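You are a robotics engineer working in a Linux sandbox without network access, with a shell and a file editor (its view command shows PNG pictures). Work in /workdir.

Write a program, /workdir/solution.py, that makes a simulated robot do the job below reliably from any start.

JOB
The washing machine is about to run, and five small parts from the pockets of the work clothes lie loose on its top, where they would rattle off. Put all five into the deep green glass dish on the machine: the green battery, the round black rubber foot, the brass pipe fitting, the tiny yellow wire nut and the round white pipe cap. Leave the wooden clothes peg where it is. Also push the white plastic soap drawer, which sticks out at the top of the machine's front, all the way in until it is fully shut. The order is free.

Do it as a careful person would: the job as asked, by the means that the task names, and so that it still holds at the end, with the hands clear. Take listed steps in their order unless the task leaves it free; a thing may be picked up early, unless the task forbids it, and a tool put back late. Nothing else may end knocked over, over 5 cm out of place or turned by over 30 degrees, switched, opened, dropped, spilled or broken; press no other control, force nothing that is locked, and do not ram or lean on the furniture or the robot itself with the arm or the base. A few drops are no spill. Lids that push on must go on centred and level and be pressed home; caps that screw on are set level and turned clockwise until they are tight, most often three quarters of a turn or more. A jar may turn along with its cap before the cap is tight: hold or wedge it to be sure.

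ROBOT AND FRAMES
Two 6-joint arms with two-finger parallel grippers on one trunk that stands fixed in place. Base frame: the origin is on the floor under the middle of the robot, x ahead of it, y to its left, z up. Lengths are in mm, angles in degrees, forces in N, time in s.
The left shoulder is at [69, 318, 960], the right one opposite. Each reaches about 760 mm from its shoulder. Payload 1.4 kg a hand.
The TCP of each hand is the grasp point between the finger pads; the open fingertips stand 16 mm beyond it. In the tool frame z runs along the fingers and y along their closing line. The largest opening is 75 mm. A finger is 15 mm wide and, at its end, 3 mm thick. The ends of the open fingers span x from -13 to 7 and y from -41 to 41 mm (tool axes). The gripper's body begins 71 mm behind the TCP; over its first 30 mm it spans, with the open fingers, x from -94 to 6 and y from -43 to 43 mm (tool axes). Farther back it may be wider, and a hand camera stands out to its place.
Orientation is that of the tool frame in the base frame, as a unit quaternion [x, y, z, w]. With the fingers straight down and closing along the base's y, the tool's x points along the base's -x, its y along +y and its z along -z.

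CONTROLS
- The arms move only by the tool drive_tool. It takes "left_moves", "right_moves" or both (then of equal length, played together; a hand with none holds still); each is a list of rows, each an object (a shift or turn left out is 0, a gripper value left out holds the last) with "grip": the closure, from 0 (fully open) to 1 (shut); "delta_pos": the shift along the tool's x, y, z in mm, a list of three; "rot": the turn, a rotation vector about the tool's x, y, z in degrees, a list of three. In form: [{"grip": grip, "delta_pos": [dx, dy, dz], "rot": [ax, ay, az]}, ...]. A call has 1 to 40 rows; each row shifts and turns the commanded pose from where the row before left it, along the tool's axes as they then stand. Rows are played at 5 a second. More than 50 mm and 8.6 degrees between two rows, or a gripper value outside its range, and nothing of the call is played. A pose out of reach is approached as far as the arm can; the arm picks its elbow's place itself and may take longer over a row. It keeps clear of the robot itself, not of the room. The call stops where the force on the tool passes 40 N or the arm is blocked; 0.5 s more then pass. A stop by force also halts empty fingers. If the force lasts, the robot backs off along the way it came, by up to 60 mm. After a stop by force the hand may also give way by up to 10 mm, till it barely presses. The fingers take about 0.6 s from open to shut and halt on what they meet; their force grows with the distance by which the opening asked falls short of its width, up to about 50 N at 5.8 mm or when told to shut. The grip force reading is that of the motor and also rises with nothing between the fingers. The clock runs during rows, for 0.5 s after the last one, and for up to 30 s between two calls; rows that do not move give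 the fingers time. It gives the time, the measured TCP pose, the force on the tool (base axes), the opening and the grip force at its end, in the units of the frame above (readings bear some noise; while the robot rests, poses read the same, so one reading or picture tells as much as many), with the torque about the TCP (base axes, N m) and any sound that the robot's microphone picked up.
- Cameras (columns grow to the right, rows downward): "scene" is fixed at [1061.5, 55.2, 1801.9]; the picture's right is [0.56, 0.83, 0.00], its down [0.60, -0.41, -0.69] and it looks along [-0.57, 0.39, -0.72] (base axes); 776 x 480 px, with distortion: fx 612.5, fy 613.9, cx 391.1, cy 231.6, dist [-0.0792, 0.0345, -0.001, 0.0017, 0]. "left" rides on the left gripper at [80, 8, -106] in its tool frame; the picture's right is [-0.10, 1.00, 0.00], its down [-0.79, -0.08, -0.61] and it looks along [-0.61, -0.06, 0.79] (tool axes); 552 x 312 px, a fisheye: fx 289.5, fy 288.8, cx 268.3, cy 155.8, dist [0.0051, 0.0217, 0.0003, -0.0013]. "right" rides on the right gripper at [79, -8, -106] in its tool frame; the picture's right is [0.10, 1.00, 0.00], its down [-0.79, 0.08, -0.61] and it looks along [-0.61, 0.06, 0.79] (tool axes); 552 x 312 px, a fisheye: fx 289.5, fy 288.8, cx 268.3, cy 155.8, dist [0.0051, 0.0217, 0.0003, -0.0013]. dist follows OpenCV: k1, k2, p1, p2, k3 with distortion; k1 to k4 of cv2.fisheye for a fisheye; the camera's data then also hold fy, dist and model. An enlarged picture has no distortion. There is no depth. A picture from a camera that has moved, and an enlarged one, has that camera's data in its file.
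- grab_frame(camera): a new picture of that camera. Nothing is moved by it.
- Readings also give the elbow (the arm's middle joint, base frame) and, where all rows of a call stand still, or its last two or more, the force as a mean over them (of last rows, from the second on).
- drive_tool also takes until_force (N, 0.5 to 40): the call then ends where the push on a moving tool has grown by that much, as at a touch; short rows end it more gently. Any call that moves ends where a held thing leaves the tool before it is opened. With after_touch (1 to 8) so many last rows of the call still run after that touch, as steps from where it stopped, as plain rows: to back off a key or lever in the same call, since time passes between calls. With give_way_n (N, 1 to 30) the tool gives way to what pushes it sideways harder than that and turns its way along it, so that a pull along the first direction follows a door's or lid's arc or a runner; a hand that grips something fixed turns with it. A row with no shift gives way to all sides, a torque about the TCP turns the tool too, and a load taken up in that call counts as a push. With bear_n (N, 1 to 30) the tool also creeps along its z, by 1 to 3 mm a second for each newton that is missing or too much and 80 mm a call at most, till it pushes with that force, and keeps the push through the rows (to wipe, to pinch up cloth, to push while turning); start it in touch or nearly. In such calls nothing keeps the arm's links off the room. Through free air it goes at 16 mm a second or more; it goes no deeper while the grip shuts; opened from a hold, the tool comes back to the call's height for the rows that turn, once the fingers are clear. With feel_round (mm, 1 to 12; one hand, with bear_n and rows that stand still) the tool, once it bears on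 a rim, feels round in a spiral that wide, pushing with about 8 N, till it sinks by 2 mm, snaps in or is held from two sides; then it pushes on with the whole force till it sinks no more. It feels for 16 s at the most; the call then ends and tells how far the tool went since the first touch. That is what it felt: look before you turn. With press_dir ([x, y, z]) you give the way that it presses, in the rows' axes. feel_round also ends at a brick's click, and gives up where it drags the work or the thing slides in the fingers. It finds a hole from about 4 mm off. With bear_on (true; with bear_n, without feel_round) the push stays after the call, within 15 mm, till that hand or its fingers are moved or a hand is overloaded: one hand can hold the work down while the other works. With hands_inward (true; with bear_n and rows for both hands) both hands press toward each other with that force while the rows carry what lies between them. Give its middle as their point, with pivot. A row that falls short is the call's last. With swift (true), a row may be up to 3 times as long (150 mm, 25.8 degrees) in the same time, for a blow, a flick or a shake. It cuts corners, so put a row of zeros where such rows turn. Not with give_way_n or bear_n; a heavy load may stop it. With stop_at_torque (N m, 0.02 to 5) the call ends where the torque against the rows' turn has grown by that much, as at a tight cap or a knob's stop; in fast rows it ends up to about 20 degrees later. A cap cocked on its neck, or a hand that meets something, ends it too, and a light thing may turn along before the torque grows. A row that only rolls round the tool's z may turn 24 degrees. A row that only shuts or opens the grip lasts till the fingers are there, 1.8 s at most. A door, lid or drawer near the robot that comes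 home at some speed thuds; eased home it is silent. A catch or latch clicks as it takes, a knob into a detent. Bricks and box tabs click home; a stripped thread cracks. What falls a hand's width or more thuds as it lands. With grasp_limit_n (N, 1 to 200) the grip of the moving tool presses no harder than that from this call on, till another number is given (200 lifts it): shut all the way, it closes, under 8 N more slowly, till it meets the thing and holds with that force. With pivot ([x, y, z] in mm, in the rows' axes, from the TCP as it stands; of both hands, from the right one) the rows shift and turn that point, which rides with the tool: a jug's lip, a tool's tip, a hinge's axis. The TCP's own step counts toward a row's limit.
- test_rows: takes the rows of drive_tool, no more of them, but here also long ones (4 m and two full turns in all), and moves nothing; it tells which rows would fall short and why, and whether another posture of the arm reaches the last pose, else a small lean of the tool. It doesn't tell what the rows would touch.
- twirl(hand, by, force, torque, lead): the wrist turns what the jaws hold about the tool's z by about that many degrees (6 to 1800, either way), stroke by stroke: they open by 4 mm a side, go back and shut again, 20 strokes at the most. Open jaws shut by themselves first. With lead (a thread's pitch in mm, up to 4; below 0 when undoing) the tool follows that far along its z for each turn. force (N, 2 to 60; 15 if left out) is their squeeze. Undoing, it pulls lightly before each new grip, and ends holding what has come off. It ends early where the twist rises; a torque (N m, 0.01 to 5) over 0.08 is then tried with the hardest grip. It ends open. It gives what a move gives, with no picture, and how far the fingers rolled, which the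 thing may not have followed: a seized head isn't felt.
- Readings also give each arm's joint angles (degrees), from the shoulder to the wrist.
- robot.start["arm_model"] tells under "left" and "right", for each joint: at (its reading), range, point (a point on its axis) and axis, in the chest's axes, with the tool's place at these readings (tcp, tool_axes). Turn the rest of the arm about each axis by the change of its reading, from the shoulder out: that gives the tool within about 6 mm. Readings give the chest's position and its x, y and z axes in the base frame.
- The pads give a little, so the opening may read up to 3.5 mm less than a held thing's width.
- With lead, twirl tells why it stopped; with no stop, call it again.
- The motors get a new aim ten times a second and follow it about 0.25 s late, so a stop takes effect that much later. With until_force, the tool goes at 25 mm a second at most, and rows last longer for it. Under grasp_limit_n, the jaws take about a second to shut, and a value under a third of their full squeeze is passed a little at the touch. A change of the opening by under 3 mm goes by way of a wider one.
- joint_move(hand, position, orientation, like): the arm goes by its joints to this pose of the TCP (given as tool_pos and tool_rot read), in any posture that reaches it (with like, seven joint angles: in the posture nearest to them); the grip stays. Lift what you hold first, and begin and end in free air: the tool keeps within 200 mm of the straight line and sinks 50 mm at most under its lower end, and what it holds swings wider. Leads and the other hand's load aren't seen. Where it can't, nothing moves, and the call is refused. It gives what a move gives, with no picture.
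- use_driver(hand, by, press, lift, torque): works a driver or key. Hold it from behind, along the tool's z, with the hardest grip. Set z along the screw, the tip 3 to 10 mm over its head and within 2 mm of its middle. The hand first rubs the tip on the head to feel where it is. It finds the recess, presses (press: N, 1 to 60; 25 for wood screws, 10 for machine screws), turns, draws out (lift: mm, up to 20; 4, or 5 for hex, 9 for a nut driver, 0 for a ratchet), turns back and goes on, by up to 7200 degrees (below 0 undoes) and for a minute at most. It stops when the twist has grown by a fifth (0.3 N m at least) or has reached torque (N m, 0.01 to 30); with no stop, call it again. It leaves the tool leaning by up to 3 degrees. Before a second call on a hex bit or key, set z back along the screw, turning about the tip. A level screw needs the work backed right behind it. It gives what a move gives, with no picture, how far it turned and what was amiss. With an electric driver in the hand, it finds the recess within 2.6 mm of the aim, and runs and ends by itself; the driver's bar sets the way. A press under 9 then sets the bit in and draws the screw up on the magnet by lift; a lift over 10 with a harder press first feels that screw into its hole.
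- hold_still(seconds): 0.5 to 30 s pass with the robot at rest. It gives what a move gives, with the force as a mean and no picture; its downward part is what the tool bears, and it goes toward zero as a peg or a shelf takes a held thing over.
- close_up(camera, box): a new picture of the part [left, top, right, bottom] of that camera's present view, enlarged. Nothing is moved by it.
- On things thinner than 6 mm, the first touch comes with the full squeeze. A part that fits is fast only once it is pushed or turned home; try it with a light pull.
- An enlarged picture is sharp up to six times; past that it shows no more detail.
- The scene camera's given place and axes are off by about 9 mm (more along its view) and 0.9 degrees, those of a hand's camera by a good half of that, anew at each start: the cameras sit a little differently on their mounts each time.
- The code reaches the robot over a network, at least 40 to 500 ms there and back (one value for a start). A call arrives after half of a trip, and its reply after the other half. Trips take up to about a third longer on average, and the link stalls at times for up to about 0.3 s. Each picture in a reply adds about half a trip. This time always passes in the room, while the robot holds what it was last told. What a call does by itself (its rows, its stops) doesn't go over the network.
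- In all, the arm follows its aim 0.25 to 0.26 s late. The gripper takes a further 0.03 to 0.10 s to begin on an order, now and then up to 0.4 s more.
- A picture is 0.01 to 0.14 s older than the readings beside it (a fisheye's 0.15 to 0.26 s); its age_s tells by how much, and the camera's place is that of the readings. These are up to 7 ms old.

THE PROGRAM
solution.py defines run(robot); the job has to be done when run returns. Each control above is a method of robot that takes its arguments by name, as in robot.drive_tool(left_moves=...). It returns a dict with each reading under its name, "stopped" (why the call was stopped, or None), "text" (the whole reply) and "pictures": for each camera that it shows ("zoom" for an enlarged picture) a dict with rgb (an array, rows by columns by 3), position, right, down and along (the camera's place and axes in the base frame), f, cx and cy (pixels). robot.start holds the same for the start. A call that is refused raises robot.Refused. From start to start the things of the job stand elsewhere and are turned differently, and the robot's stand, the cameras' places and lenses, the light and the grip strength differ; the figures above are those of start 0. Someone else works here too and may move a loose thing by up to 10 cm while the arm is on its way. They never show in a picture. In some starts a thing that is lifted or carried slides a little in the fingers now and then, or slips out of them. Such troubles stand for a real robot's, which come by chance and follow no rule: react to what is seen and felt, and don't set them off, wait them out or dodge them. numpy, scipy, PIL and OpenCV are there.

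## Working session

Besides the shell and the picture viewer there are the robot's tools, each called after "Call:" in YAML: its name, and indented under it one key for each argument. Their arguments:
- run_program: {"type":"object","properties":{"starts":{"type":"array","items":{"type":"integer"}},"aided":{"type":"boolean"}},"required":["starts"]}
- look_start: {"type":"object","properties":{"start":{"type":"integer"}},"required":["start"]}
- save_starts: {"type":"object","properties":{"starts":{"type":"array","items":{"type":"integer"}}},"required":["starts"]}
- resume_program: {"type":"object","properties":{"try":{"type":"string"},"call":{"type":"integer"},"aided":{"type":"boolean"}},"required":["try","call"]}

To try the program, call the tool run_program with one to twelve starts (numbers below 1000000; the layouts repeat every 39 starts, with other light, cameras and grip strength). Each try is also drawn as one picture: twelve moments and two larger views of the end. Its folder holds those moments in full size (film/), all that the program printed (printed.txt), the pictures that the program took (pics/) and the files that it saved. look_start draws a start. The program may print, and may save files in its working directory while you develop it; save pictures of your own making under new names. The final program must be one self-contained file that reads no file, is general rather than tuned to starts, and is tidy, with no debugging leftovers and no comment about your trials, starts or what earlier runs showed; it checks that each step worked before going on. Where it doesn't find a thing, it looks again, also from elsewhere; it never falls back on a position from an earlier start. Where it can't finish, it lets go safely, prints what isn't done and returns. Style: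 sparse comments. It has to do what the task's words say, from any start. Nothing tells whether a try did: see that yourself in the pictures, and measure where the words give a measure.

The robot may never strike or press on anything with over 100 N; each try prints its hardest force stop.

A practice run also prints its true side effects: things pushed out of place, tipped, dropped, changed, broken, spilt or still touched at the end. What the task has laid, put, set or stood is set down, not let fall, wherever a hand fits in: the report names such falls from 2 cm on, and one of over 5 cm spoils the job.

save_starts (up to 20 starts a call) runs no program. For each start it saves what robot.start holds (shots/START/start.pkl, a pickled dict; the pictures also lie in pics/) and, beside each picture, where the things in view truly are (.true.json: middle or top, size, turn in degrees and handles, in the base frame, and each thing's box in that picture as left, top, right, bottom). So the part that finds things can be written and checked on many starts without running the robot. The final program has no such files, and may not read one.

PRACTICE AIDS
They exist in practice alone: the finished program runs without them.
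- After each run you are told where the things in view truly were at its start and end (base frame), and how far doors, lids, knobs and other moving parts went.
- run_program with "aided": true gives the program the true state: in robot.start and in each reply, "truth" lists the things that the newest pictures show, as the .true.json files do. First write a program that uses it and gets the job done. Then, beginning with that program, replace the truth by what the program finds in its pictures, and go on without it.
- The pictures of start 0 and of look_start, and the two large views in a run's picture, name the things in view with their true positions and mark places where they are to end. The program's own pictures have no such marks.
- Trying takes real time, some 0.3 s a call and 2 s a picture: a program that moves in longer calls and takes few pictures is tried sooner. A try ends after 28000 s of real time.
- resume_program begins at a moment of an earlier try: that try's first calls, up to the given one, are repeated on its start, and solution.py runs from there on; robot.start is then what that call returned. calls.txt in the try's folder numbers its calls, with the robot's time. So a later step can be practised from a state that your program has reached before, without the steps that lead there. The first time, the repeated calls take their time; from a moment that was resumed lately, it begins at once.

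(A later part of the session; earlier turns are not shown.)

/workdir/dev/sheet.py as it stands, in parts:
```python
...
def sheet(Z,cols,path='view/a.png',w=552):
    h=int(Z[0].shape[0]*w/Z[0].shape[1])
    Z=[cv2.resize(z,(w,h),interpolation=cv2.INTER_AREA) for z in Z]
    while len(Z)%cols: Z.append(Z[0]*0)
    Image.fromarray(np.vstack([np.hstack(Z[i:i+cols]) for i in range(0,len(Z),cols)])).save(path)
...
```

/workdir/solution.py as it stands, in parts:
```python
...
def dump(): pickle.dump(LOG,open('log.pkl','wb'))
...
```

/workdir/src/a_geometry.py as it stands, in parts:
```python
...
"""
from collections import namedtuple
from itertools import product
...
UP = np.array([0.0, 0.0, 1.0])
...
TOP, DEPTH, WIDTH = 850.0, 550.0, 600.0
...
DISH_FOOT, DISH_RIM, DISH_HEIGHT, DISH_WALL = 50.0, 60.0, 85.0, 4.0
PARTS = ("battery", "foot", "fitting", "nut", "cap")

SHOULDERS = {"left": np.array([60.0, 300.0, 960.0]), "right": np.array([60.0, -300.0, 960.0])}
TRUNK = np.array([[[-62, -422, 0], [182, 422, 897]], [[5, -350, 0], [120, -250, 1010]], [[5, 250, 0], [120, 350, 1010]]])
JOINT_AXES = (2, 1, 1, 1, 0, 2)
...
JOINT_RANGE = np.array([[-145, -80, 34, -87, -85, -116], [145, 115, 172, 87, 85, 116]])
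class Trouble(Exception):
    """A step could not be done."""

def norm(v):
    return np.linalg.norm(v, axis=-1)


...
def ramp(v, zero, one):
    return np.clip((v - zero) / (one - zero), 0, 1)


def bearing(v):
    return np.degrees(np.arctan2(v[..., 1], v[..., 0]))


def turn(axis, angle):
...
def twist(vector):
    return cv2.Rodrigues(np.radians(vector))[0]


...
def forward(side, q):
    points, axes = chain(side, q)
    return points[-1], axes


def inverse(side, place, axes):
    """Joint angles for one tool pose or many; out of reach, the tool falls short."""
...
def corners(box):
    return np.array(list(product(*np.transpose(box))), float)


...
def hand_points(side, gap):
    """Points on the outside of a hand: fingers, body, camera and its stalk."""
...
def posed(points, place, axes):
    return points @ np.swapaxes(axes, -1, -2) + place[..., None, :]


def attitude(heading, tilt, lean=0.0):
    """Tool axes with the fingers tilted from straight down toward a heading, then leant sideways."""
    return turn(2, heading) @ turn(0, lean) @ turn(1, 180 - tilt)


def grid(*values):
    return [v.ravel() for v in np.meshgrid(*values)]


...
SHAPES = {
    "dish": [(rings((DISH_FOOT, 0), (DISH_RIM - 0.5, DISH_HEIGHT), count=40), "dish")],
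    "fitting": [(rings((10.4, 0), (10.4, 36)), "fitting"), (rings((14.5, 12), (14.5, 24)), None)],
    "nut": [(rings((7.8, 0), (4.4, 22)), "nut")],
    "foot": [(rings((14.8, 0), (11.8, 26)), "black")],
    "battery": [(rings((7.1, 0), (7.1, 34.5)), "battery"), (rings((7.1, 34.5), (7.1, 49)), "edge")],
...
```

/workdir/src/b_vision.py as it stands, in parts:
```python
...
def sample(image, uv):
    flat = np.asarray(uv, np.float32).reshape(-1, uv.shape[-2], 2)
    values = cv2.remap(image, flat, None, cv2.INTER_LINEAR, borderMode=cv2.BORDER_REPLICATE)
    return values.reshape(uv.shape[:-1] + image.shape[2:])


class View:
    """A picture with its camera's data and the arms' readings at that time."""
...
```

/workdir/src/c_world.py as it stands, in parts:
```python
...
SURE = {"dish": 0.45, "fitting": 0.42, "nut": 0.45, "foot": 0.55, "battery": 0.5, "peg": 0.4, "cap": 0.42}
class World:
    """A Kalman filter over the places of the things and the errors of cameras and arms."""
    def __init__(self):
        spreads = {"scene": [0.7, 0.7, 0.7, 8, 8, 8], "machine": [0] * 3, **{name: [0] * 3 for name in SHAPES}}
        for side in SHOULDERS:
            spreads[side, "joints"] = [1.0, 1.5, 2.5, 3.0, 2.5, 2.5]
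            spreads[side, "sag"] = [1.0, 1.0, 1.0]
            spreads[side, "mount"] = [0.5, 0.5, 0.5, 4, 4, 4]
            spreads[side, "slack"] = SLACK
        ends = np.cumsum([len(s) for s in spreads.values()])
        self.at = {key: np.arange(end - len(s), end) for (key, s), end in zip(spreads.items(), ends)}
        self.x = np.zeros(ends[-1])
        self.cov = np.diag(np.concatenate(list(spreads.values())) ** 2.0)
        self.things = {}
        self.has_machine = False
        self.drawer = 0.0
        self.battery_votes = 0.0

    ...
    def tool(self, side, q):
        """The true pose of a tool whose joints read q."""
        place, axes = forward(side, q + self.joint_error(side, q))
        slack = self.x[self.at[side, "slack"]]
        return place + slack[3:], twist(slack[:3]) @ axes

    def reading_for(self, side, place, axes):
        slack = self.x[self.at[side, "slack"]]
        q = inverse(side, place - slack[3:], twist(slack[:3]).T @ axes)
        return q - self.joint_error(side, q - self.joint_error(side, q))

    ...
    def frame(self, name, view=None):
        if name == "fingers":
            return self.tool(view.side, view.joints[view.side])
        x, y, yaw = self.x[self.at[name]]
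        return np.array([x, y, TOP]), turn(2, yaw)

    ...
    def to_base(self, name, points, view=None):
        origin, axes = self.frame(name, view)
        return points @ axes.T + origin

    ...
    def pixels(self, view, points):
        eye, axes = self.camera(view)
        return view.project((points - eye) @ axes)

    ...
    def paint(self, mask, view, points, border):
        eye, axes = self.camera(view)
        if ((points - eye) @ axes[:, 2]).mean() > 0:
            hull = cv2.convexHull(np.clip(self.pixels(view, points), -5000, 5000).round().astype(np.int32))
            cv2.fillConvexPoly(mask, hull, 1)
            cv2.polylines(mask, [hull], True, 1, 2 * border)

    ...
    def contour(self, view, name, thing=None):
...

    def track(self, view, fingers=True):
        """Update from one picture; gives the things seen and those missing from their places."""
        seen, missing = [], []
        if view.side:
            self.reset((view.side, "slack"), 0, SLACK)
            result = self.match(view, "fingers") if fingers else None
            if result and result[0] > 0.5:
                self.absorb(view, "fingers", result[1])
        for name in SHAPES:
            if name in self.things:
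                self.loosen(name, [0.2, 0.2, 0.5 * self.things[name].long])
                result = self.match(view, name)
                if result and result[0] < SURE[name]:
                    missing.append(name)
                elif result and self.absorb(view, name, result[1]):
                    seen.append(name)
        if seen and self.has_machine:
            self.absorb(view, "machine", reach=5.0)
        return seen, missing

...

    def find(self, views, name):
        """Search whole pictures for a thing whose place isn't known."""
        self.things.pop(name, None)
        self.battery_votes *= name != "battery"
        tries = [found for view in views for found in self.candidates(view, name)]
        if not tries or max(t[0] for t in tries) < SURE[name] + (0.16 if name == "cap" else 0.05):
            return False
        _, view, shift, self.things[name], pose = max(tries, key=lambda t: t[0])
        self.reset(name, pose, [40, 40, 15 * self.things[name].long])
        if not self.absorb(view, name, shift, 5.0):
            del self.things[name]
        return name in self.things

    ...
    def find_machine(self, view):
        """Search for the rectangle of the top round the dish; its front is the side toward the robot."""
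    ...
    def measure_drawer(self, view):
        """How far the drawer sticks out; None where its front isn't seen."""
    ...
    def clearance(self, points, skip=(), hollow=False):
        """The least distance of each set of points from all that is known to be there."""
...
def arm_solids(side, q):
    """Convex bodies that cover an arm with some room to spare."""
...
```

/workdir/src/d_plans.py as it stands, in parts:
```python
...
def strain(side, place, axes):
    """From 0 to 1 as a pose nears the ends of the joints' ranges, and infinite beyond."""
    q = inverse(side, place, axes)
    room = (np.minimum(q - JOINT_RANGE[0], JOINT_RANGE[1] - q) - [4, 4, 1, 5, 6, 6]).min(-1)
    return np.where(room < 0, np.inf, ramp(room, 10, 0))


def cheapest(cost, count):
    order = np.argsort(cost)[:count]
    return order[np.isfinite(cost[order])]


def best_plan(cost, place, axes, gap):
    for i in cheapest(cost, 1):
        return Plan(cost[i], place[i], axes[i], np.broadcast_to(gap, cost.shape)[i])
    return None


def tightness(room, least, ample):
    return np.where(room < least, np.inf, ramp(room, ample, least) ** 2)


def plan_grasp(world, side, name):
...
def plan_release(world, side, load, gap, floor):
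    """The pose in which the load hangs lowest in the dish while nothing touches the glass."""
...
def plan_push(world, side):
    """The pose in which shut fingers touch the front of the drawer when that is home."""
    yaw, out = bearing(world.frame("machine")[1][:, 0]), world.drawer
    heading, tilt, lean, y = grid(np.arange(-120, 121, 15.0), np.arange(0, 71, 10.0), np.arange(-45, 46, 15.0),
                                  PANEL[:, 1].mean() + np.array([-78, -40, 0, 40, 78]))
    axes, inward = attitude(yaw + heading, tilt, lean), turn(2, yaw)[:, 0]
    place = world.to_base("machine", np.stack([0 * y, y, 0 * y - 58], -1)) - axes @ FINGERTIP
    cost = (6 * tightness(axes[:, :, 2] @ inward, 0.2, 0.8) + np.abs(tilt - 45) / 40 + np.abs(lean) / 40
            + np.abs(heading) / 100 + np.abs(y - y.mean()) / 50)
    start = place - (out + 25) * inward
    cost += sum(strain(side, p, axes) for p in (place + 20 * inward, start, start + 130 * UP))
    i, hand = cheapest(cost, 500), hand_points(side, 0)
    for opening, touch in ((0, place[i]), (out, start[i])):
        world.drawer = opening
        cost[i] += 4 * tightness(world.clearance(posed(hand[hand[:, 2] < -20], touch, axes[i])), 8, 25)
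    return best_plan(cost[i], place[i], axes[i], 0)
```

```bash
cd /workdir && sed -i 's/touch, axes\[i\])), 8, 25)/touch, axes[i])), 8, 20)/' src/d_plans.py && cat >> src/d_plans.py <<'E'


def plan_set_down(world, side, other, grasp, load):
    """A pose that puts the load, as it stood, on a free spot near to the other arm."""
    x, y, swing = grid(np.arange(40, 250, 15.0), np.arange(-255, 256, 15.0), np.arange(-60, 61, 15.0))
    spots, axes = world.to_base("machine", np.stack([x, y, 0 * x], -1)), turn(2, swing) @ grasp.axes
    place = spots - axes @ load.mean(0)
    place[:, 2] = grasp.place[2]
    cost = norm(spots - SHOULDERS[other]) / 15 + 2 * strain(side, place, axes) + strain(side, place + 50 * UP, axes)
    i = cheapest(cost, 900)
    if not len(i):
        return None
    for points, least, ample in ((hand_points(side, grasp.gap), 4, 20), (load, 15, 50)):
        cost[i] += 8 * tightness(world.clearance(posed(points, place[i], axes[i]), skip=("machine",)), least, ample)
    cost[i] += tightness(world.clearance(posed(hand_points(side, grasp.gap), place[i], axes[i])), -3, 0)
    return best_plan(cost[i], place[i], axes[i], grasp.gap)


def plan_view(side, target):
    """A high pose from which the hand's camera sees a place on the top ahead of the fingers."""
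    heading = bearing(target - SHOULDERS[side])
    reach, height, tilt = grid(np.arange(220, 600, 20.0), [130, 160, 190], np.arange(10, 41, 5.0))
    place, axes = SHOULDERS[side] + reach[:, None] * turn(2, heading)[:, 0], attitude(heading, tilt)
    place[:, 2] = TOP + height
    sight = np.einsum("nij,ni->nj", axes, target - place) - [80, 0, -106]
    off_axis = np.degrees(np.arctan2(-sight[:, 0], sight[:, 2]))
    return best_plan(np.abs(off_axis - 22) / 4 + norm(sight) / 100 + strain(side, place, axes), place, axes, 75)


def plan_rest(world, side, view, avoid=None):
    """The joint angles of a folded arm that hides as little of the machine as may be."""
    sign, options = np.sign(SHOULDERS[side][1]), []
    spots = np.stack(grid(np.arange(-120, 400, 25), np.arange(-300, 301, 25), [0]), -1)
    uv = world.pixels(view, world.to_base("machine", spots))
    for swing in range(-20, 101, 20):
        q, mask = np.array([sign * swing, -35, 112, 73, 0, 0]), np.zeros(view.value.shape, np.uint8)
        for solid in arm_solids(side, q):
            world.paint(mask, view, solid, 1)
        if avoid is None or abs(q[0] - avoid) > 50:
            options.append((sample(mask, uv).mean() * world.has_machine + abs(swing - 40) * 2e-4, q))
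    return min(options, key=lambda option: option[0])[1]


def plan_route(world, side, start, goal, body):
    """Joint angles from start to goal, raised at the shoulder wherever something is in the way."""
    route = np.linspace(start, goal, int(np.abs(goal - start).max() / 2.5) + 2)
    lifts, each = np.zeros(len(route)), np.arange(len(route))
    for i, q in enumerate(route):
        while lifts[i] < 40 and world.clearance(posed(body, *world.tool(side, q - [0, lifts[i], 0, 0, 0, 0]))) < 28:
            lifts[i] += 1
    route[:, 1] -= np.max(lifts - 2 * np.maximum(np.abs(each - each[:, None]) - 1, 0), 1)
    return [*route, goal]
E
cat > src/e_arm.py <<'E'


class Arm:
    def __init__(self, job, side):
        self.job, self.world, self.side = job, job.world, side
        self.aim = self.read()
        self.bias = np.zeros(3)
        self.part = self.load = self.grasp = None
        self.oriented = self.resting = False

    def read(self):
        reading = self.job.reading
        return (np.array(reading[self.side + "_tool_pos"], float),
                Rotation.from_quat(reading[self.side + "_tool_rot"]).as_matrix())

    def joints(self):
        return inverse(self.side, *self.read())

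    def pose(self):
        return self.world.tool(self.side, self.joints())

    def gap(self):
        return self.job.reading[self.side + "_grip_width"]

    def force(self):
        return np.array(self.job.reading[self.side + "_force"])

    def body(self, gap=0):
        hand = hand_points(self.side, max(gap, self.gap()))
        return np.vstack([hand, self.load]) if self.part else hand

    def drive(self, rows):
        self.resting = False
        for i in range(0, len(rows), 40):
            moves = {self.side + "_moves": rows[i:i + 40]}
            self.job.reading = self.job.robot.drive_tool(grasp_limit_n=20, **moves)
            stopped = self.job.reading["stopped"]
            DBG.move(self)
            if stopped or norm(self.read()[0] - self.aim[0]) > 60 and i + 40 >= len(rows):
                self.aim, self.bias = self.read(), np.zeros(3)
                raise Trouble(f"the {self.side} arm stopped short: {stopped or 'it did not follow'}")
            if self.part and self.gap() < 4:
                raise Trouble(f"the {NAMES[self.part]} left the fingers")

    def follow(self, route, pace):
        rows = []
        for q in route:
            (place, axes), (goal, goal_axes) = self.aim, forward(self.side, np.clip(q, *JOINT_RANGE))
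            swing = Rotation.from_matrix(axes.T @ goal_axes).as_rotvec(degrees=True)
            count = int(max(norm(goal - place) / pace, norm(swing) / 7)) + 1
            for i in range(count):
                shift = (goal - place) / count @ axes @ twist(swing * i / count)
                rows.append({"delta_pos": shift.tolist(), "rot": (swing / count).tolist()})
            self.aim = goal, goal_axes
        self.drive(rows + [{}])

    def grip(self, gap):
        self.drive([{"grip": float(np.clip(1 - gap / 75, 0, 1))}, {}, {}])

    def line(self, place, axes, pace=12):
        self.follow([self.world.reading_for(self.side, place + self.bias, axes)], pace)

    def settle(self, place, axes, across=2.5, height=3.0):
        """Go straight to a pose and work off what the soft joints leave of the way."""
        for _ in range(7):
            self.line(place, axes, 8)
            miss = place - self.pose()[0]
            DBG.log("   miss", miss, "bias", self.bias)
            if norm(miss[:2]) < across and abs(miss[2]) < height:
                break
            self.bias = np.clip(self.bias + 0.5 * miss, [-8, -8, -14], [8, 8, 20])
        return miss

    def above(self, place, axes, least, room, gap=0):
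        """The nearest place straight above at which the hand has that much room."""
        body, place = self.body(gap), place + least * UP
        while place[2] < TOP + 220 and self.world.clearance(posed(body, place, axes)) < room:
            place = place + 5 * UP
        return place

    def rise(self, least=0):
        place, axes = self.pose()
        goal = self.above(place, axes, max(least, TOP + 75 - place[2]), 22)
        if goal[2] > place[2] + 4:
            self.bias[2] = max(self.bias[2], 0)
            self.line(goal + 8 * UP, axes)

    def travel(self, goal, gap=None):
        self.rise()
        self.bias = np.zeros(3)
        if gap is not None and abs(gap - self.gap()) > 3:
            self.grip(gap)
        self.follow(plan_route(self.world, self.side, inverse(self.side, *self.aim), goal, self.body()), 30)

    def hover(self, plan, least):
        for arm in self.job.arms.values():
            if arm is not self:
                arm.rest()
        place = self.above(plan.place, plan.axes, least, 18, plan.gap)
        self.travel(self.world.reading_for(self.side, place, plan.axes), None if self.part else plan.gap)

    def rest(self, elsewhere=False):
        if elsewhere or not self.resting:
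            self.travel(plan_rest(self.world, self.side, self.job.scene, self.joints()[0] if elsewhere else None))
            self.resting = True
E
cat > src/f_job.py <<'E'


class Job:
    def __init__(self, robot):
        self.robot, self.reading, self.world = robot, robot.start, World()
        self.arms = {side: Arm(self, side) for side in SHOULDERS}
        self.scene = self.view(robot.start["pictures"]["scene"])
        self.done, self.tries = set(), Counter()
        self.stale = True

    def view(self, picture, side=None):
        return View(picture, side, {s: arm.joints() for s, arm in self.arms.items()},
                    {s: arm.gap() for s, arm in self.arms.items()})

    def look(self, side=None):
        camera = side or "scene"
        return self.view(self.robot.grab_frame(camera=camera)["pictures"][camera], side)

    def zoom(self, points):
        uv = self.world.pixels(self.scene, points)
        low = np.clip(uv.min(0) - 8, 0, self.scene.size - 41)
        high = np.clip(uv.max(0) + 8, low + 40, self.scene.size - 1)
        reply = self.robot.close_up(camera="scene", box=[int(v) for v in (*low, *high)])
        return self.view(reply["pictures"]["zoom"])

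    def unknown(self):
        held = [arm.part for arm in self.arms.values()]
        return [name for name in SHAPES if name not in (*self.world.things, *self.done, *held)]

    def search(self, views):
        """Follow the known things in these pictures and seek the others; tells whether any has moved."""
        world, seen, missing = self.world, set(), set()
        for view in views:
            found, gone = world.track(view)
            seen.update(found)
            missing.update(gone)
            DBG.look(self, view, found, gone)
        for name in missing - seen:
            del world.things[name]
        new = [name for name in self.unknown() if world.find(views, name)]
        DBG.found(self, new, missing - seen)
        return bool(new or missing - seen)

    def survey(self):
        """Find all that lies on the top, from other viewpoints too if something is wanting."""
        world = self.world
        for elsewhere in (False, True):
            for arm in self.arms.values():
                if not arm.part:
                    arm.rest(elsewhere)
            if not world.has_machine:
                self.scene = self.look()
                if not (world.find([self.scene], "dish") and world.find_machine(self.scene)):
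                    continue
            boxes = [[[x, y, 0], [x + 320, y + 345, 40]] for x in (-20, 240) for y in (-320, -25)]
            views = [self.zoom(world.to_base("machine", corners(box))) for box in boxes]
            self.search(views + [self.look()] * ("dish" in self.unknown()))
            for name in self.done & set(PARTS):
                if world.find(views, name, doubt=0.1):
                    print(f"the {NAMES[name]} lies outside the dish")
                    self.done.remove(name)
            if not self.unknown():
                break
        if not world.has_machine:
            raise Trouble("the machine with the dish is not to be seen")
        for x, y in product((90, 260), (-190, 0, 190)):
            if self.unknown() and self.tries["sweep"] < 12:
                self.tries["sweep"] += 1
                spot = world.to_base("machine", np.array([x, y, 0]))
                self.inspect(self.nearest(spot), spot)
        self.stale = False

    def nearest(self, place):
        return min(self.arms.values(), key=lambda arm: (not arm.part, norm(place - SHOULDERS[arm.side])))

    def inspect(self, arm, spot):
        arm.hover(plan_view(arm.side, spot), 0)
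        view = self.look(arm.side)
        self.search([view])
        arm.oriented = True
        return view

    def orient(self, arm):
        """A first look from above shows how far the arm's readings are off."""
        if not arm.oriented:
            places = [self.world.place(name) for name in self.world.things]
            self.inspect(arm, np.mean([self.world.place("dish")] * 3 + places, 0))

    def confirm(self, arm, widely=True):
        """Sharpen the places from where the hand is, and make sure that nothing has been moved."""
        world, views = self.world, [self.look(arm.side)]
        if widely:
            views.append(self.zoom(np.vstack([world.to_base(n, t.points) for n, t in world.things.items()])))
        if self.search(views):
            raise Moved("things on the top are not where they were")

    def shut_drawer(self):
        world = self.world
        front = world.to_base("machine", corners([[-220, 80, -130], [30, 300, 0]]))
        self.orient(self.nearest(front.mean(0)))
        out = world.measure_drawer(self.zoom(front))
        if out is None:
            out = world.measure_drawer(self.inspect(self.nearest(front.mean(0)), front.mean(0)))
        if out is None:
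            raise Trouble("the soap drawer is not to be seen")
        world.drawer = out
        plans = [(plan, arm) for arm in self.arms.values() if (plan := plan_push(world, arm.side))]
        if not plans:
            raise Trouble("the soap drawer is out of reach")
        plan, arm = min(plans, key=lambda p: p[0].cost + 3 * (not p[1].oriented))
        self.orient(arm)
        plan, inward = plan_push(world, arm.side) or plan, world.frame("machine")[1][:, 0]
        DBG.plan(self, "push %s" % out, arm, plan)
        start = plan.place - (out + 25) * inward
        arm.hover(plan._replace(place=start), 130)
        arm.line(start + 25 * UP, plan.axes)
        arm.settle(start, plan.axes, 6, 6)
        arm.settle(plan.place - 15 * inward, plan.axes, 6, 6)
        world.drawer = 20.0
        begin, push = (arm.pose()[0] - plan.place) @ inward, arm.force() @ inward
        for step in range(5, 51, 5):
            arm.line(plan.place + (step - 15) * inward, plan.axes)
            depth = (arm.pose()[0] - plan.place) @ inward
            held_up = step - (depth - begin) > 15 or abs(arm.force() @ inward - push) > 18
            DBG.log("  push", step, round(depth, 1), round(arm.force() @ inward - push, 1))
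            if held_up:
                break
        arm.line(plan.place - 45 * inward, plan.axes)
        arm.rise(130)
        out = world.measure_drawer(self.zoom(front))
        DBG.log("drawer now", out)
        if not held_up or depth < -9 or (out or 0) > 9:
            world.drawer = out or world.drawer
            raise Trouble("the soap drawer is not home yet")
        world.drawer = 0.0
        self.done.add("drawer")

    def choose(self):
        """The part that is easiest to take, with the arm for it."""
        world, options = self.world, []
        for arm in self.arms.values():
            detour = 6 * ramp(norm(world.place("dish") - SHOULDERS[arm.side]), 740, 800)
            for name in PARTS:
                if name in world.things and self.tries[name] < 6 and (plan := plan_grasp(world, arm.side, name)):
                    options.append((plan.cost + detour + 2 * max(self.tries[name] - 1, 0), arm, name))
        return min(options, key=lambda option: option[0])[1:] if options else None

    def pick(self, arm, name):
        world = self.world
        self.orient(arm)
        plan = name in world.things and plan_grasp(world, arm.side, name)
        if not plan:
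            raise Trouble(f"there is no way to grasp the {NAMES[name]}")
        DBG.plan(self, name, arm, plan)
        offset = plan.place - world.place(name)
        arm.hover(plan, 45)
        self.confirm(arm)
        arm.settle(world.place(name) + offset + 24 * UP, plan.axes, 3, 7)
        self.confirm(arm, widely=False)
        miss = arm.settle(world.place(name) + offset, plan.axes)
        if norm(miss) > 10:
            raise Trouble(f"the hand did not get down to the {NAMES[name]}")
        arm.grip(0)
        DBG.log("  gap", arm.gap())
        if arm.gap() < 5:
            arm.grip(plan.gap)
            raise Trouble(f"the fingers missed the {NAMES[name]}")
        place, axes = arm.pose()
        load = (world.to_base(name, world.things.pop(name).points[::3]) - place) @ axes
        arm.part, arm.load, arm.grasp = name, load - [0, load[:, 1].mean(), 0], plan._replace(place=place, axes=axes)
        arm.rise(40)

    def deliver(self, arm):
        world, name = self.world, arm.part
        if "dish" not in world.things:
            raise Trouble("the dish is not to be seen")
        other = next(a for a in self.arms.values() if a is not arm)
        gap, floor = min(arm.gap() + 11, 75), TOP + DISH_WALL + (30 if self.done & set(PARTS) else 3)
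        plan = plan_release(world, arm.side, arm.load, gap, floor)
        if not plan or plan.cost > 110:
            better = plan_release(world, other.side, arm.load, gap, floor)
            if better and (not plan or better.cost < plan.cost - 10):
                spot = plan_set_down(world, arm.side, other.side, arm.grasp, arm.load)
                if spot:
                    return self.set_down(arm, spot)
        if not plan:
            raise Trouble("the dish is out of reach")
        DBG.plan(self, "release", arm, plan)
        offset = plan.place - world.place("dish")
        arm.hover(plan, 10)
        self.confirm(arm)
        goal = world.place("dish") + offset
        arm.settle(goal + 18 * UP, plan.axes, 3, 8)
        if norm(arm.settle(goal + 2 * UP, plan.axes, 3, 5)[:2]) > 8:
            raise Trouble("the hand did not get into the dish")
        arm.part = None
        arm.grip(gap)
        self.done.add(name)
        arm.rise(20)

    def set_down(self, arm, plan):
        DBG.plan(self, "set down", arm, plan)
        arm.hover(plan, 45)
        self.confirm(arm)
        arm.settle(plan.place + 20 * UP, plan.axes, 5, 7)
        arm.settle(plan.place - UP, plan.axes, 5, 2.5)
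        arm.part = None
        arm.grip(plan.gap)
        arm.rise(50)
        self.stale = True

    def step(self):
        """Do the next piece of the job; False once nothing more can be done."""
        if self.stale:
            self.survey()
        for arm in self.arms.values():
            if arm.part:
                self.tries["carry", arm.part] += 1
                if self.tries["carry", arm.part] > 7:
                    return False
                self.deliver(arm)
                return True
        if "drawer" not in self.done and self.tries["drawer"] < 3:
            self.tries["drawer"] += 1
            self.shut_drawer()
            return True
        self.orient(self.nearest(self.world.place("dish")))
        choice = self.choose()
        if not choice:
            self.survey()
            choice = self.choose()
        if choice:
            self.tries[choice[1]] += 1
            self.pick(*choice)
        return bool(choice)

    def recover(self, trouble):
        self.stale = bool(self.unknown()) or not isinstance(trouble, Moved)
        for arm in self.arms.values():
            if arm.part:
                self.reading = self.robot.hold_still(seconds=1.5)
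            if arm.part and arm.gap() < 4:
                if norm((arm.pose()[0] - self.world.place("dish"))[:2]) < DISH_RIM + 40:
                    self.done.add(arm.part)
                arm.part, self.stale = None, True

    def finish(self):
        for arm in self.arms.values():
            if arm.part and (spot := plan_set_down(self.world, arm.side, arm.side, arm.grasp, arm.load)):
                self.set_down(arm, spot)
        for arm in self.arms.values():
            arm.rest()

    def run(self):
        if self.world.find([self.scene], "dish"):
            self.world.find_machine(self.scene)
        for _ in range(60):
            try:
                if not self.step():
                    break
            except Trouble as trouble:
                print(trouble)
                DBG.log("!!", trouble)
                self.recover(trouble)


def run(robot):
    job = Job(robot)
    for stage in (job.run, job.finish):
        try:
            stage()
        except (Trouble, robot.Refused) as trouble:
            print(trouble)
    left = [NAMES[name] for name in (*PARTS, "drawer") if name not in job.done]
    print("Not done: " + ", ".join(left) if left else "All five parts are in the dish and the soap drawer is shut.")
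    DBG.end(job)
E
python - <<'E'
s=open('src/a_geometry.py').read()
s=s.replace("from collections import namedtuple","from collections import Counter, namedtuple")
s=s.replace('''"nut", "cap")
''','''"nut", "cap")
NAMES = {"battery": "battery", "foot": "rubber foot", "fitting": "pipe fitting", "nut": "wire nut",
         "cap": "pipe cap", "drawer": "soap drawer"}
''').replace('''def norm(v)''','''class Moved(Trouble):
    """Something is no longer where the plan took it to be."""


def norm(v)''')
open('src/a_geometry.py','w').write(s)
s=open('src/c_world.py').read()
s=s.replace("def find(self, views, name):","def find(self, views, name, doubt=0.0):").replace("< SURE[name] + (0.16","< SURE[name] + doubt + (0.16")
s=s.replace("""                    missing.append(name)
""","""                    far = view.side and norm(self.place(name) - view.position) > 230
                    missing += [name] * (not far)
""").replace("def track(self, view, fingers=True)","def track(self, view)").replace(""" if fingers else None""","")
s=s.replace("self.drawer = 0.0\n","self.drawer = 200.0\n")
open('src/c_world.py','w').write(s)
E
cat > dev/dbg.py <<'E'


class Debug:
    def __init__(s):
        s.f=open('dbg.txt','w'); s.n=0; s.L=[]; s.T={}; np.set_printoptions(precision=1,suppress=True,linewidth=200)
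    def log(s,*a): print(*a,file=s.f,flush=True)
    def move(s,arm):
        r=arm.job.reading; heard=[l for l in r['text'].split('\n') if 'heard' in l]
        s.log('    mv',arm.side[0],r['t'],arm.read()[0],'err',arm.read()[0]-arm.aim[0],'F',arm.force(),'g',arm.gap(),r['stopped'] or '',*heard)
    def plan(s,job,what,arm,p):
        R=p.axes; s.log('PLAN',what,arm.side,'cost %.1f tilt %.0f lean %.0f'%(p.cost,np.degrees(np.arctan2(-R[2,0],-R[2,2])),np.degrees(np.arcsin(R[2,1]))),p.place,'q',inverse(arm.side,p.place,R).round(),'gap',p.gap)
    def look(s,job,view,seen,gone):
        import pickle
        W=job.world; k=2; s.n+=1
        im=cv2.resize(np.ascontiguousarray(view.picture['rgb']),None,fx=k,fy=k,interpolation=cv2.INTER_CUBIC)
        for n in list(W.things)+['machine']*int(W.has_machine)+['fingers']*bool(view.side):
            p,uv,nr,l=W.contour(view,n)
            for a in uv:
                if np.abs(a).max()<3000: cv2.circle(im,tuple(int(v) for v in (a+.5)*k),1,(0,80,255) if n in gone else (255,0,0),-1)
        cv2.putText(im,str(s.n),(10,40),0,1.3,(255,255,0),3)
        cv2.imwrite('v%03d.jpg'%s.n,im[...,::-1])
        s.L.append((s.n,view.picture,view.side,view.joints,view.gaps,W.x.copy(),W.cov.copy(),{n:t.lying for n,t in W.things.items()}))
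        s.log('  look',s.n,view.side,seen,'GONE %s'%gone if gone else '',*(('slack',W.x[W.at[view.side,'slack']],'mount',W.x[W.at[view.side,'mount']][3:]) if view.side else ()))
    def found(s,job,new,lost):
        W=job.world
        if new or lost: s.log('  FOUND',[(n,'L'*W.things[n].lying,W.x[W.at[n]].round().tolist()) for n in new],'LOST',lost)
    def end(s,job):
        import pickle
        pickle.dump(s.L,open('views.pkl','wb'))
DBG=Debug()
E
cat > dev/build.py <<'E'
import glob,sys,re
src=''.join(open(f).read() for f in sorted(glob.glob('/workdir/src/*.py')))
if 'final' in sys.argv: src=''.join(l for l in src.splitlines(True) if not l.strip().startswith('DBG.'))
else: src+=open('/workdir/dev/dbg.py').read()
compile(src,'solution.py','exec'); open('/workdir/solution.py','w').write(src); print(len(src.splitlines()),'lines')
E
cp solution.py dev/collect010.py; python dev/build.py
```

```text
1303 lines
```

Call:
run_program:
  starts: [1]

```text
start 1: the program ran to its end; ended at 357 s after 188 calls; force stops 0; side effects: none; picture: runs/011_start1/film.png
truly, at the start (base frame, mm): small battery middle [306.0, -681.0, 857.0], turned 138.0 degrees; glass dish middle [514.0, -664.0, 893.0], turned -97.0 degrees; chair foot middle [240.0, -591.0, 863.0], turned 170.0 degrees; brass nipple middle [356.0, -566.0, 868.0], turned 23.0 degrees; wire nut middle [418.0, -422.0, 861.0], turned -150.0 degrees; pipe cap middle [486.0, -488.0, 861.0], turned 26.0 degrees; washing machine soap drawer middle [447.0, -326.0, 770.0], slid to 100.0 (shut 0.0, open 200.0); washing machine start button middle [148.0, -650.0, 760.0], slid to -0.0 (shut 0.0, open 2.0); washing machine power button middle [222.0, -575.0, 760.0], slid to -0.0 (shut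 0.0, open 2.0); clothes peg middle [373.0, -758.0, 855.0], turned -45.0 degrees; washing machine program dial middle [326.0, -460.0, 776.0], turned to -0.0 degrees (shut 0.0, open 315.0)
truly, at the end (base frame, mm): glass dish middle [514.0, -664.0, 893.0], turned -97.0 degrees; washing machine soap drawer middle [518.0, -397.0, 770.0], slid to -0.0 (shut 0.0, open 200.0); washing machine program dial middle [326.0, -460.0, 776.0], turned to -0.0 degrees (shut 0.0, open 315.0); washing machine power button middle [222.0, -575.0, 760.0], slid to -0.0 (shut 0.0, open 2.0); washing machine start button middle [148.0, -650.0, 760.0], slid to -0.0 (shut 0.0, open 2.0); clothes peg middle [373.0, -758.0, 855.0], turned -45.0 degrees
truly, parts that move: washing machine soap drawer slides from 0 (shut) to 200 (open) mm: 100 at the start, -0 to 100 on the way, -0 at the end; washing machine start button slides from 0 (shut) to 2 (open) mm: -0 at the start, -0 to -0 on the way, -0 at the end; washing machine power button slides from 0 (shut) to 2 (open) mm: -0 at the start, -0 to -0 on the way, -0 at the end; washing machine program dial turns from 0 (shut) to 315 (open) degrees: -0 at the start, -0 to -0 on the way, -0 at the end; washing machine door turns from 0 (shut) to 130 (open) degrees: 0 at the start, 0 to 0 on the way, 0 at the end
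the soap drawer is not home yet
the soap drawer is not home yet
the soap drawer is not home yet
Not done: soap drawer
```

```bash
cd /workdir && grep -v '^    mv' runs/011_start1/dbg.txt | cut -c1-170 | sed "s/'//g" | head -120; grep heard runs/011_start1/dbg.txt | head
```

```text
  look 1 None [dish] 
  look 2 None [dish] 
  look 3 None [dish] 
  look 4 None [dish] 
  FOUND [(fitting, , [345.0, -545.0, 0.0]), (nut, , [409.0, -404.0, 0.0]), (foot, , [228.0, -570.0, 0.0]), (battery, L, [293.0, -659.0, 135.0]), (cap, 
  look 5 right [dish, fitting, battery, cap, peg]  slack [ 0.  -0.2 -0.1 -0.2  0.2 -0.1] mount [-1.9 -2.4  1. ]
PLAN push 100.0 right cost 0.7 tilt 70 lean 0 [ 455.5 -314.1  798.4] q [ 16.  34. 141. -47.  56.  32.] gap 0
   miss [-2.2 -2.5 -1.2] bias [0. 0. 0.]
   miss [-0.7 -5.1 -0.6] bias [0. 0. 0.]
  push 5 -13.8 -2.7
  push 10 -8.8 -2.3
  push 15 -3.6 -2.2
  push 20 -3.2 -7.1
  push 25 -2.8 -10.0
  push 30 -2.4 -13.1
  push 35 -1.6 -19.2
drawer now 114.0
!! the soap drawer is not home yet
  look 6 None [dish, fitting, nut, foot, battery, cap, peg] 
  look 7 None [dish, fitting, nut, foot, battery, cap, peg] 
  look 8 None [dish, peg] 
  look 9 None [dish] 
PLAN push 116.0 right cost 0.8 tilt 70 lean 0 [ 455.8 -314.2  798.4] q [ 16.  34. 141. -47.  56.  32.] gap 0
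   miss [-1.7 -2.8 -0.5] bias [0. 0. 0.]
   miss [ 0.5  0.3 -1.4] bias [0. 0. 0.]
  push 5 -10.2 0.2
  push 10 -6.1 -0.4
  push 15 -3.9 -3.0
  push 20 -3.4 -7.0
  push 25 -3.0 -10.4
  push 30 -2.5 -15.0
drawer now 116.0
!! the soap drawer is not home yet
  look 10 None [dish, fitting, nut, foot, battery, cap, peg] 
  look 11 None [dish, fitting, nut, foot, battery, cap, peg] 
  look 12 None [dish, peg] 
  look 13 None [dish] 
PLAN push 116.0 right cost 0.8 tilt 70 lean 0 [ 455.9 -314.3  798.4] q [ 16.  34. 141. -47.  56.  32.] gap 0
   miss [-2.1 -2.5 -0.6] bias [0. 0. 0.]
   miss [ 0.3 -0.3 -1.1] bias [0. 0. 0.]
  push 5 -10.6 -0.5
  push 10 -6.0 -0.4
  push 15 -3.8 -3.5
  push 20 -3.4 -7.2
  push 25 -3.0 -11.0
  push 30 -2.5 -15.9
drawer now 116.0
!! the soap drawer is not home yet
  look 14 None [dish, fitting, nut, foot, battery, cap, peg] 
  look 15 None [dish, fitting, nut, foot, battery, cap, peg] 
  look 16 None [dish, peg] 
  look 17 None [dish] 
PLAN foot right cost 0.0 tilt 22 lean 0 [ 234.8 -573.2  871.5] q [-57.   6. 124.  28.  -0.  -0.] gap 51.6
  look 18 right [dish, fitting, foot, battery, cap, peg]  slack [ 0.2 -0.1  0.1 -0.5  0.9  0.9] mount [-2.1 -3.1  1. ]
  look 19 None [dish, fitting, nut, foot, battery, cap, peg] 
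   miss [-3.3 -0.8 -2.7] bias [0. 0. 0.]
   miss [-0.9 -0.8  1.3] bias [-1.6 -0.4 -1.4]
  look 20 right [dish, fitting, foot, battery, cap, peg]  slack [ 0.2 -0.   0.1 -0.   0.6  0.3] mount [-2.1 -3.1  1. ]
   miss [-1.5 -0.  -1.1] bias [-1.6 -0.4 -1.4]
  gap 27.7
PLAN release right cost 60.2 tilt 36 lean 0 [ 517.4 -660.4  914. ] q [-38.  51.  51.  42.   0.  -0.] gap 38.7
  look 21 right [dish]  slack [-0.2 -0.1 -0.3 -0.4  0.1 -0.5] mount [-1.8 -2.7  1.2]
  look 22 None [dish, fitting, nut, battery, cap, peg] 
   miss [-0.4  0.3 -1.7] bias [0. 0. 0.]
   miss [ 1.  -0.5  6.8] bias [0. 0. 0.]
   miss [ 0.4 -0.3  5.4] bias [ 0.5 -0.2  3.4]
   miss [-1.3  0.8 -1.8] bias [ 0.7 -0.4  6.1]
PLAN nut right cost 0.0 tilt 22 lean 0 [ 411.6 -412.3  871.5] q [-18.  15. 113.  30.  -0.  -0.] gap 37.6
  look 23 right [dish, fitting, nut]  slack [-0.3 -0.1 -0.1  0.8  0.8  1.8] mount [-2.1 -2.7  0.9]
  look 24 None [dish, cap] 
   miss [-3.5 -0.7 -5.4] bias [0. 0. 0.]
   miss [-1.1 -1.  -1.7] bias [-1.7 -0.3 -2.7]
  look 25 right [dish, fitting, nut]  slack [-0.3 -0.1  0.1  0.7  1.4  1.9] mount [-2.3 -2.6  0.7]
   miss [-1.8 -1.1 -1.4] bias [-1.7 -0.3 -2.7]
  gap 13.3
PLAN release right cost 52.6 tilt 36 lean 0 [ 517.  -662.9  911. ] q [-38.  51.  51.  42.  -0.   0.] gap 24.3
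  look 26 right [dish]  slack [ 0.  -0.1 -0.1  1.2  0.9  0.1] mount [-2.2 -2.4  0.6]
  look 27 None [dish, fitting, battery, cap, peg] 
   miss [-2.6 -3.3  4.7] bias [0. 0. 0.]
   miss [-1.7 -2.4  5.1] bias [-1.3 -1.7  2.3]
   miss [-0.5 -1.5  4.9] bias [-1.3 -1.7  2.3]
PLAN fitting right cost 0.0 tilt 22 lean 0 [ 351.3 -557.1  871.5] q [-41.  19. 107.  31.   0.   0.] gap 51.0
  look 28 right [dish, fitting, battery, cap, peg]  slack [-0.  -0.   0.1  0.5  1.1  0.4] mount [-2.2 -2.5  0.6]
  look 29 None [dish, fitting, cap, peg] 
   miss [-3.3 -0.6 -5.4] bias [0. 0. 0.]
   miss [-1.5 -1.4 -1.3] bias [-1.6 -0.3 -2.7]
  look 30 right [dish, fitting, battery, cap, peg]  slack [ 0.1 -0.1  0.1  0.4  1.1  0.2] mount [-2.2 -2.5  0.6]
   miss [-2.6 -0.4 -2.1] bias [-1.6 -0.3 -2.7]
   miss [-1.6 -1.  -0.3] bias [-2.9 -0.5 -3.7]
  gap 17.9
PLAN release right cost 60.7 tilt 36 lean 0 [ 517.5 -663.5  911. ] q [-38.  51.  51.  42.   0.   0.] gap 28.9
  look 31 right [dish]  slack [-0.  -0.1 -0.3 -0.7 -1.6  0.3] mount [-2.2 -2.3  0.6]
  look 32 None [dish, battery, cap, peg] 
   miss [-0.3  2.8  2.9] bias [0. 0. 0.]
   miss [ -5.5   6.7 -13.1] bias [0. 0. 0.]
   miss [ -6.3   4.8 -11.9] bias [-2.8  3.4 -6.6]
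   miss [ -4.2   3.6 -10.7] bias [ -5.9   5.8 -12.5]
   miss [-2.6  3.  -9.6] bias [ -8.    7.6 -14. ]
   miss [-2.6  2.9 -9.6] bias [ -8.   8. -14.]
   miss [-2.6  2.9 -9.5] bias [ -8.   8. -14.]
   miss [-2.6  2.8 -9.5] bias [ -8.   8. -14.]
PLAN cap right cost 0.0 tilt 22 lean 0 [ 480.5 -480.9  871.5] q [-23.  34.  86.  38.  -0.  -0.] gap 51.6
  look 33 right [dish, cap]  slack [ 0.  -0.2 -0.6  0.2 -0.4  0.4] mount [-2.2 -2.3  0.7]
  look 34 None [] 
   miss [-1.8  1.  -1.9] bias [0. 0. 0.]
  look 35 right [dish, cap]  slack [-0.1  0.1 -0.3  0.5  0.2  0.6] mount [-2.2 -2.3  0.8]
   miss [-2.4  0.7 -7.3] bias [0. 0. 0.]
   miss [-1.6  0.7 -3.4] bias [-1.2  0.3 -3.6]
   miss [-0.7 -0.  -0.5] bias [-2.   0.7 -5.3]
  gap 29.2
PLAN release right cost 63.6 tilt 36 lean 0 [ 516.8 -663.   917. ] q [-38.  51.  50.  43.   0.  -0.] gap 40.2
  look 36 right [dish]  slack [ 0.  -0.  -0.1  1.1  1.2 -0.2] mount [-2.2 -2.5  0.8]
  look 37 None [dish, battery, peg] 
   miss [ -4.7   2.  -10.2] bias [0. 0. 0.]
   miss [-5.1  2.6 -9.1] bias [-2.3  1.  -5.1]
   miss [-4.8  3.1 -8.3] bias [-4.9  2.3 -9.6]
   miss [-4.4  2.9 -7.6] bias [ -7.3   3.9 -13.8]
   miss [-3.5  2.  -7.2] bias [ -8.    5.3 -14. ]
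   miss [-3.9  0.9 -6.8] bias [ -8.    6.3 -14. ]
   miss [-3.8  0.9 -6.8] bias [ -8.    6.8 -14. ]
    mv r 56.1 [ 457.3 -313.8  802.7] err [-0.   4.9  0.5] F [-3.9  2.3  3.2] g 0.0  heard: click
```

View /workdir/runs/011_start1/film.png

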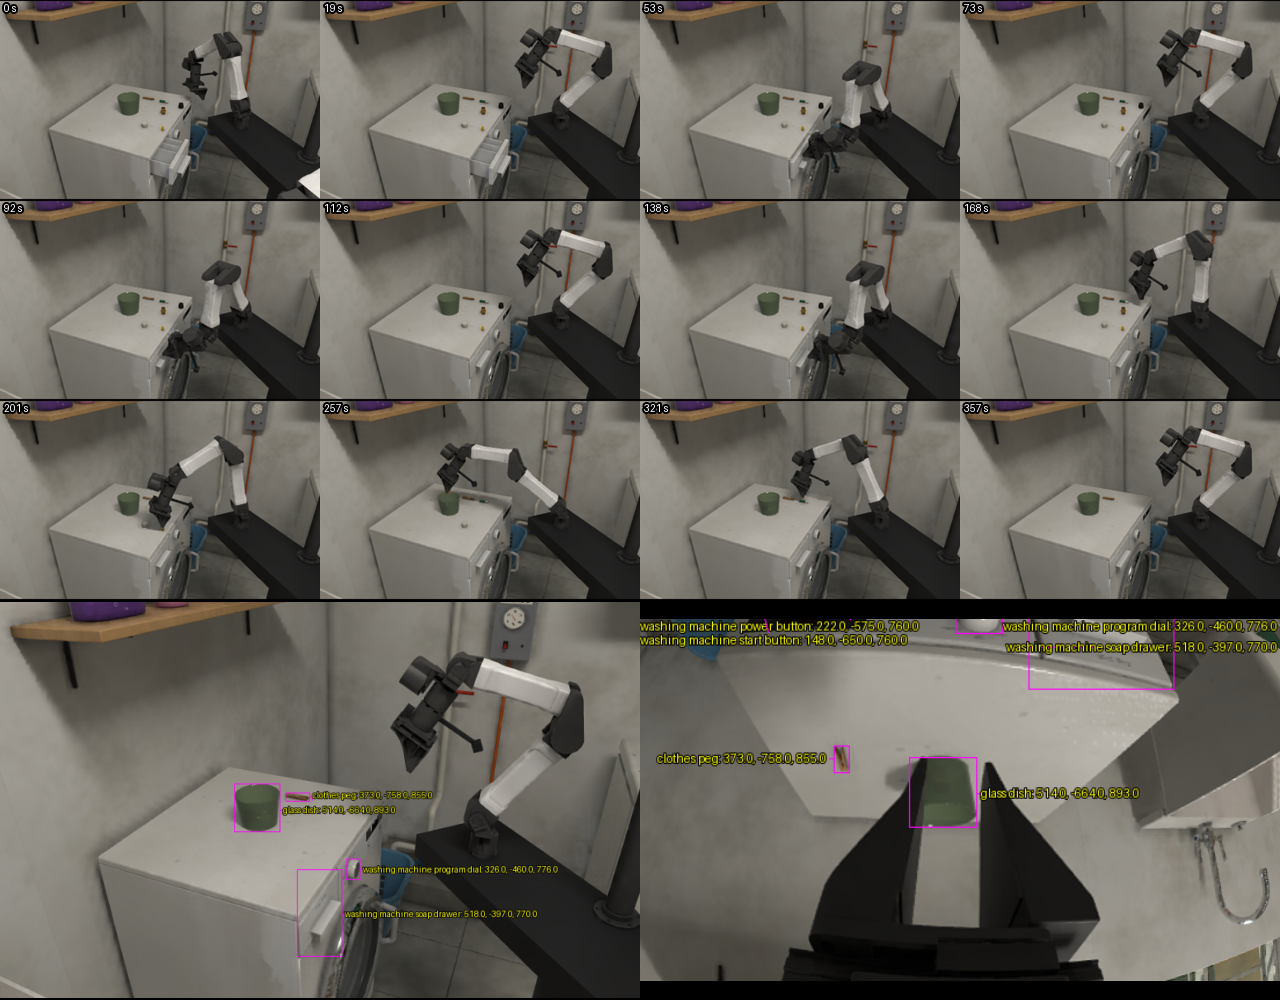

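```bash
cd /workdir && cat > dev/show.py <<'E'
import sys,cv2,glob
sys.path.insert(0,'dev'); from sheet import sheet
d=sorted(glob.glob('runs/*_start'+sys.argv[1]))[-1] if '_' not in sys.argv[1] else 'runs/'+sys.argv[1]
Z=[cv2.imread('%s/v%03d.jpg'%(d,int(n)))[...,::-1] for n in sys.argv[4:]]
Z=[cv2.copyMakeBorder(z,0,max(0,int(z.shape[1]*0.62)-z.shape[0]),0,max(0,int(z.shape[0]/0.62)-z.shape[1]),0) for z in Z]
sheet(Z,int(sys.argv[2]),w=int(sys.argv[3]))
E
python dev/show.py 1 3 520 31 36 41; grep -A22 'look 32' runs/011_start1/dbg.txt | grep mv
```

```text
    mv r 259.4 [ 521.3 -667.6  927.6] err [ 0.3 -2.8 -3. ] F [ 6.2 -4.9  2.3] g 17.9 
    mv r 260.8 [ 526.5 -671.4  927.9] err [ 5.5 -6.6 13.3] F [ 4.8 -4.5  4.2] g 17.9 
    mv r 261.8 [ 527.2 -669.4  926.8] err [ 9.1 -7.9 18.8] F [ 2.4 -2.6  4. ] g 17.9 
    mv r 262.9 [ 525.  -668.2  925.6] err [10.1 -9.1 23.7] F [ 2.9 -4.5  5.4] g 17.9 
    mv r 263.9 [ 523.4 -667.6  924.5] err [ 10.6 -10.3  24. ] F [ 4.4 -4.4  5.6] g 17.9 
    mv r 264.9 [ 523.4 -667.5  924.5] err [ 10.6 -10.6  24. ] F [ 3.4 -3.1  6.4] g 17.9 
    mv r 266.0 [ 523.4 -667.5  924.4] err [ 10.6 -10.6  23.9] F [ 4.6 -3.9  4.6] g 17.9 
    mv r 267.0 [ 523.4 -667.4  924.4] err [ 10.6 -10.5  23.9] F [ 4.5 -3.4  5.2] g 17.9 
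    mv r 268.7 [ 517.4 -662.3  913.2] err [ 4.6 -5.4 12.7] F [-1.2  0.   1.7] g 28.7 
    mv r 271.1 [ 510.3 -655.1  980.9] err [ 0.9 -0.5 -5.2] F [ 7.6 -5.6  1.5] g 28.7 
    mv r 272.9 [ 509.7 -655.5  980.7] err [ 0.3 -0.9 -5.4] F [ 2.2 -1.4  0.1] g 51.6 
    mv r 277.0 [ 485.3 -484.6  911.7] err [ 1.3 -1.6 -4.3] F [ 5.  -2.7 -0.2] g 51.6 
```

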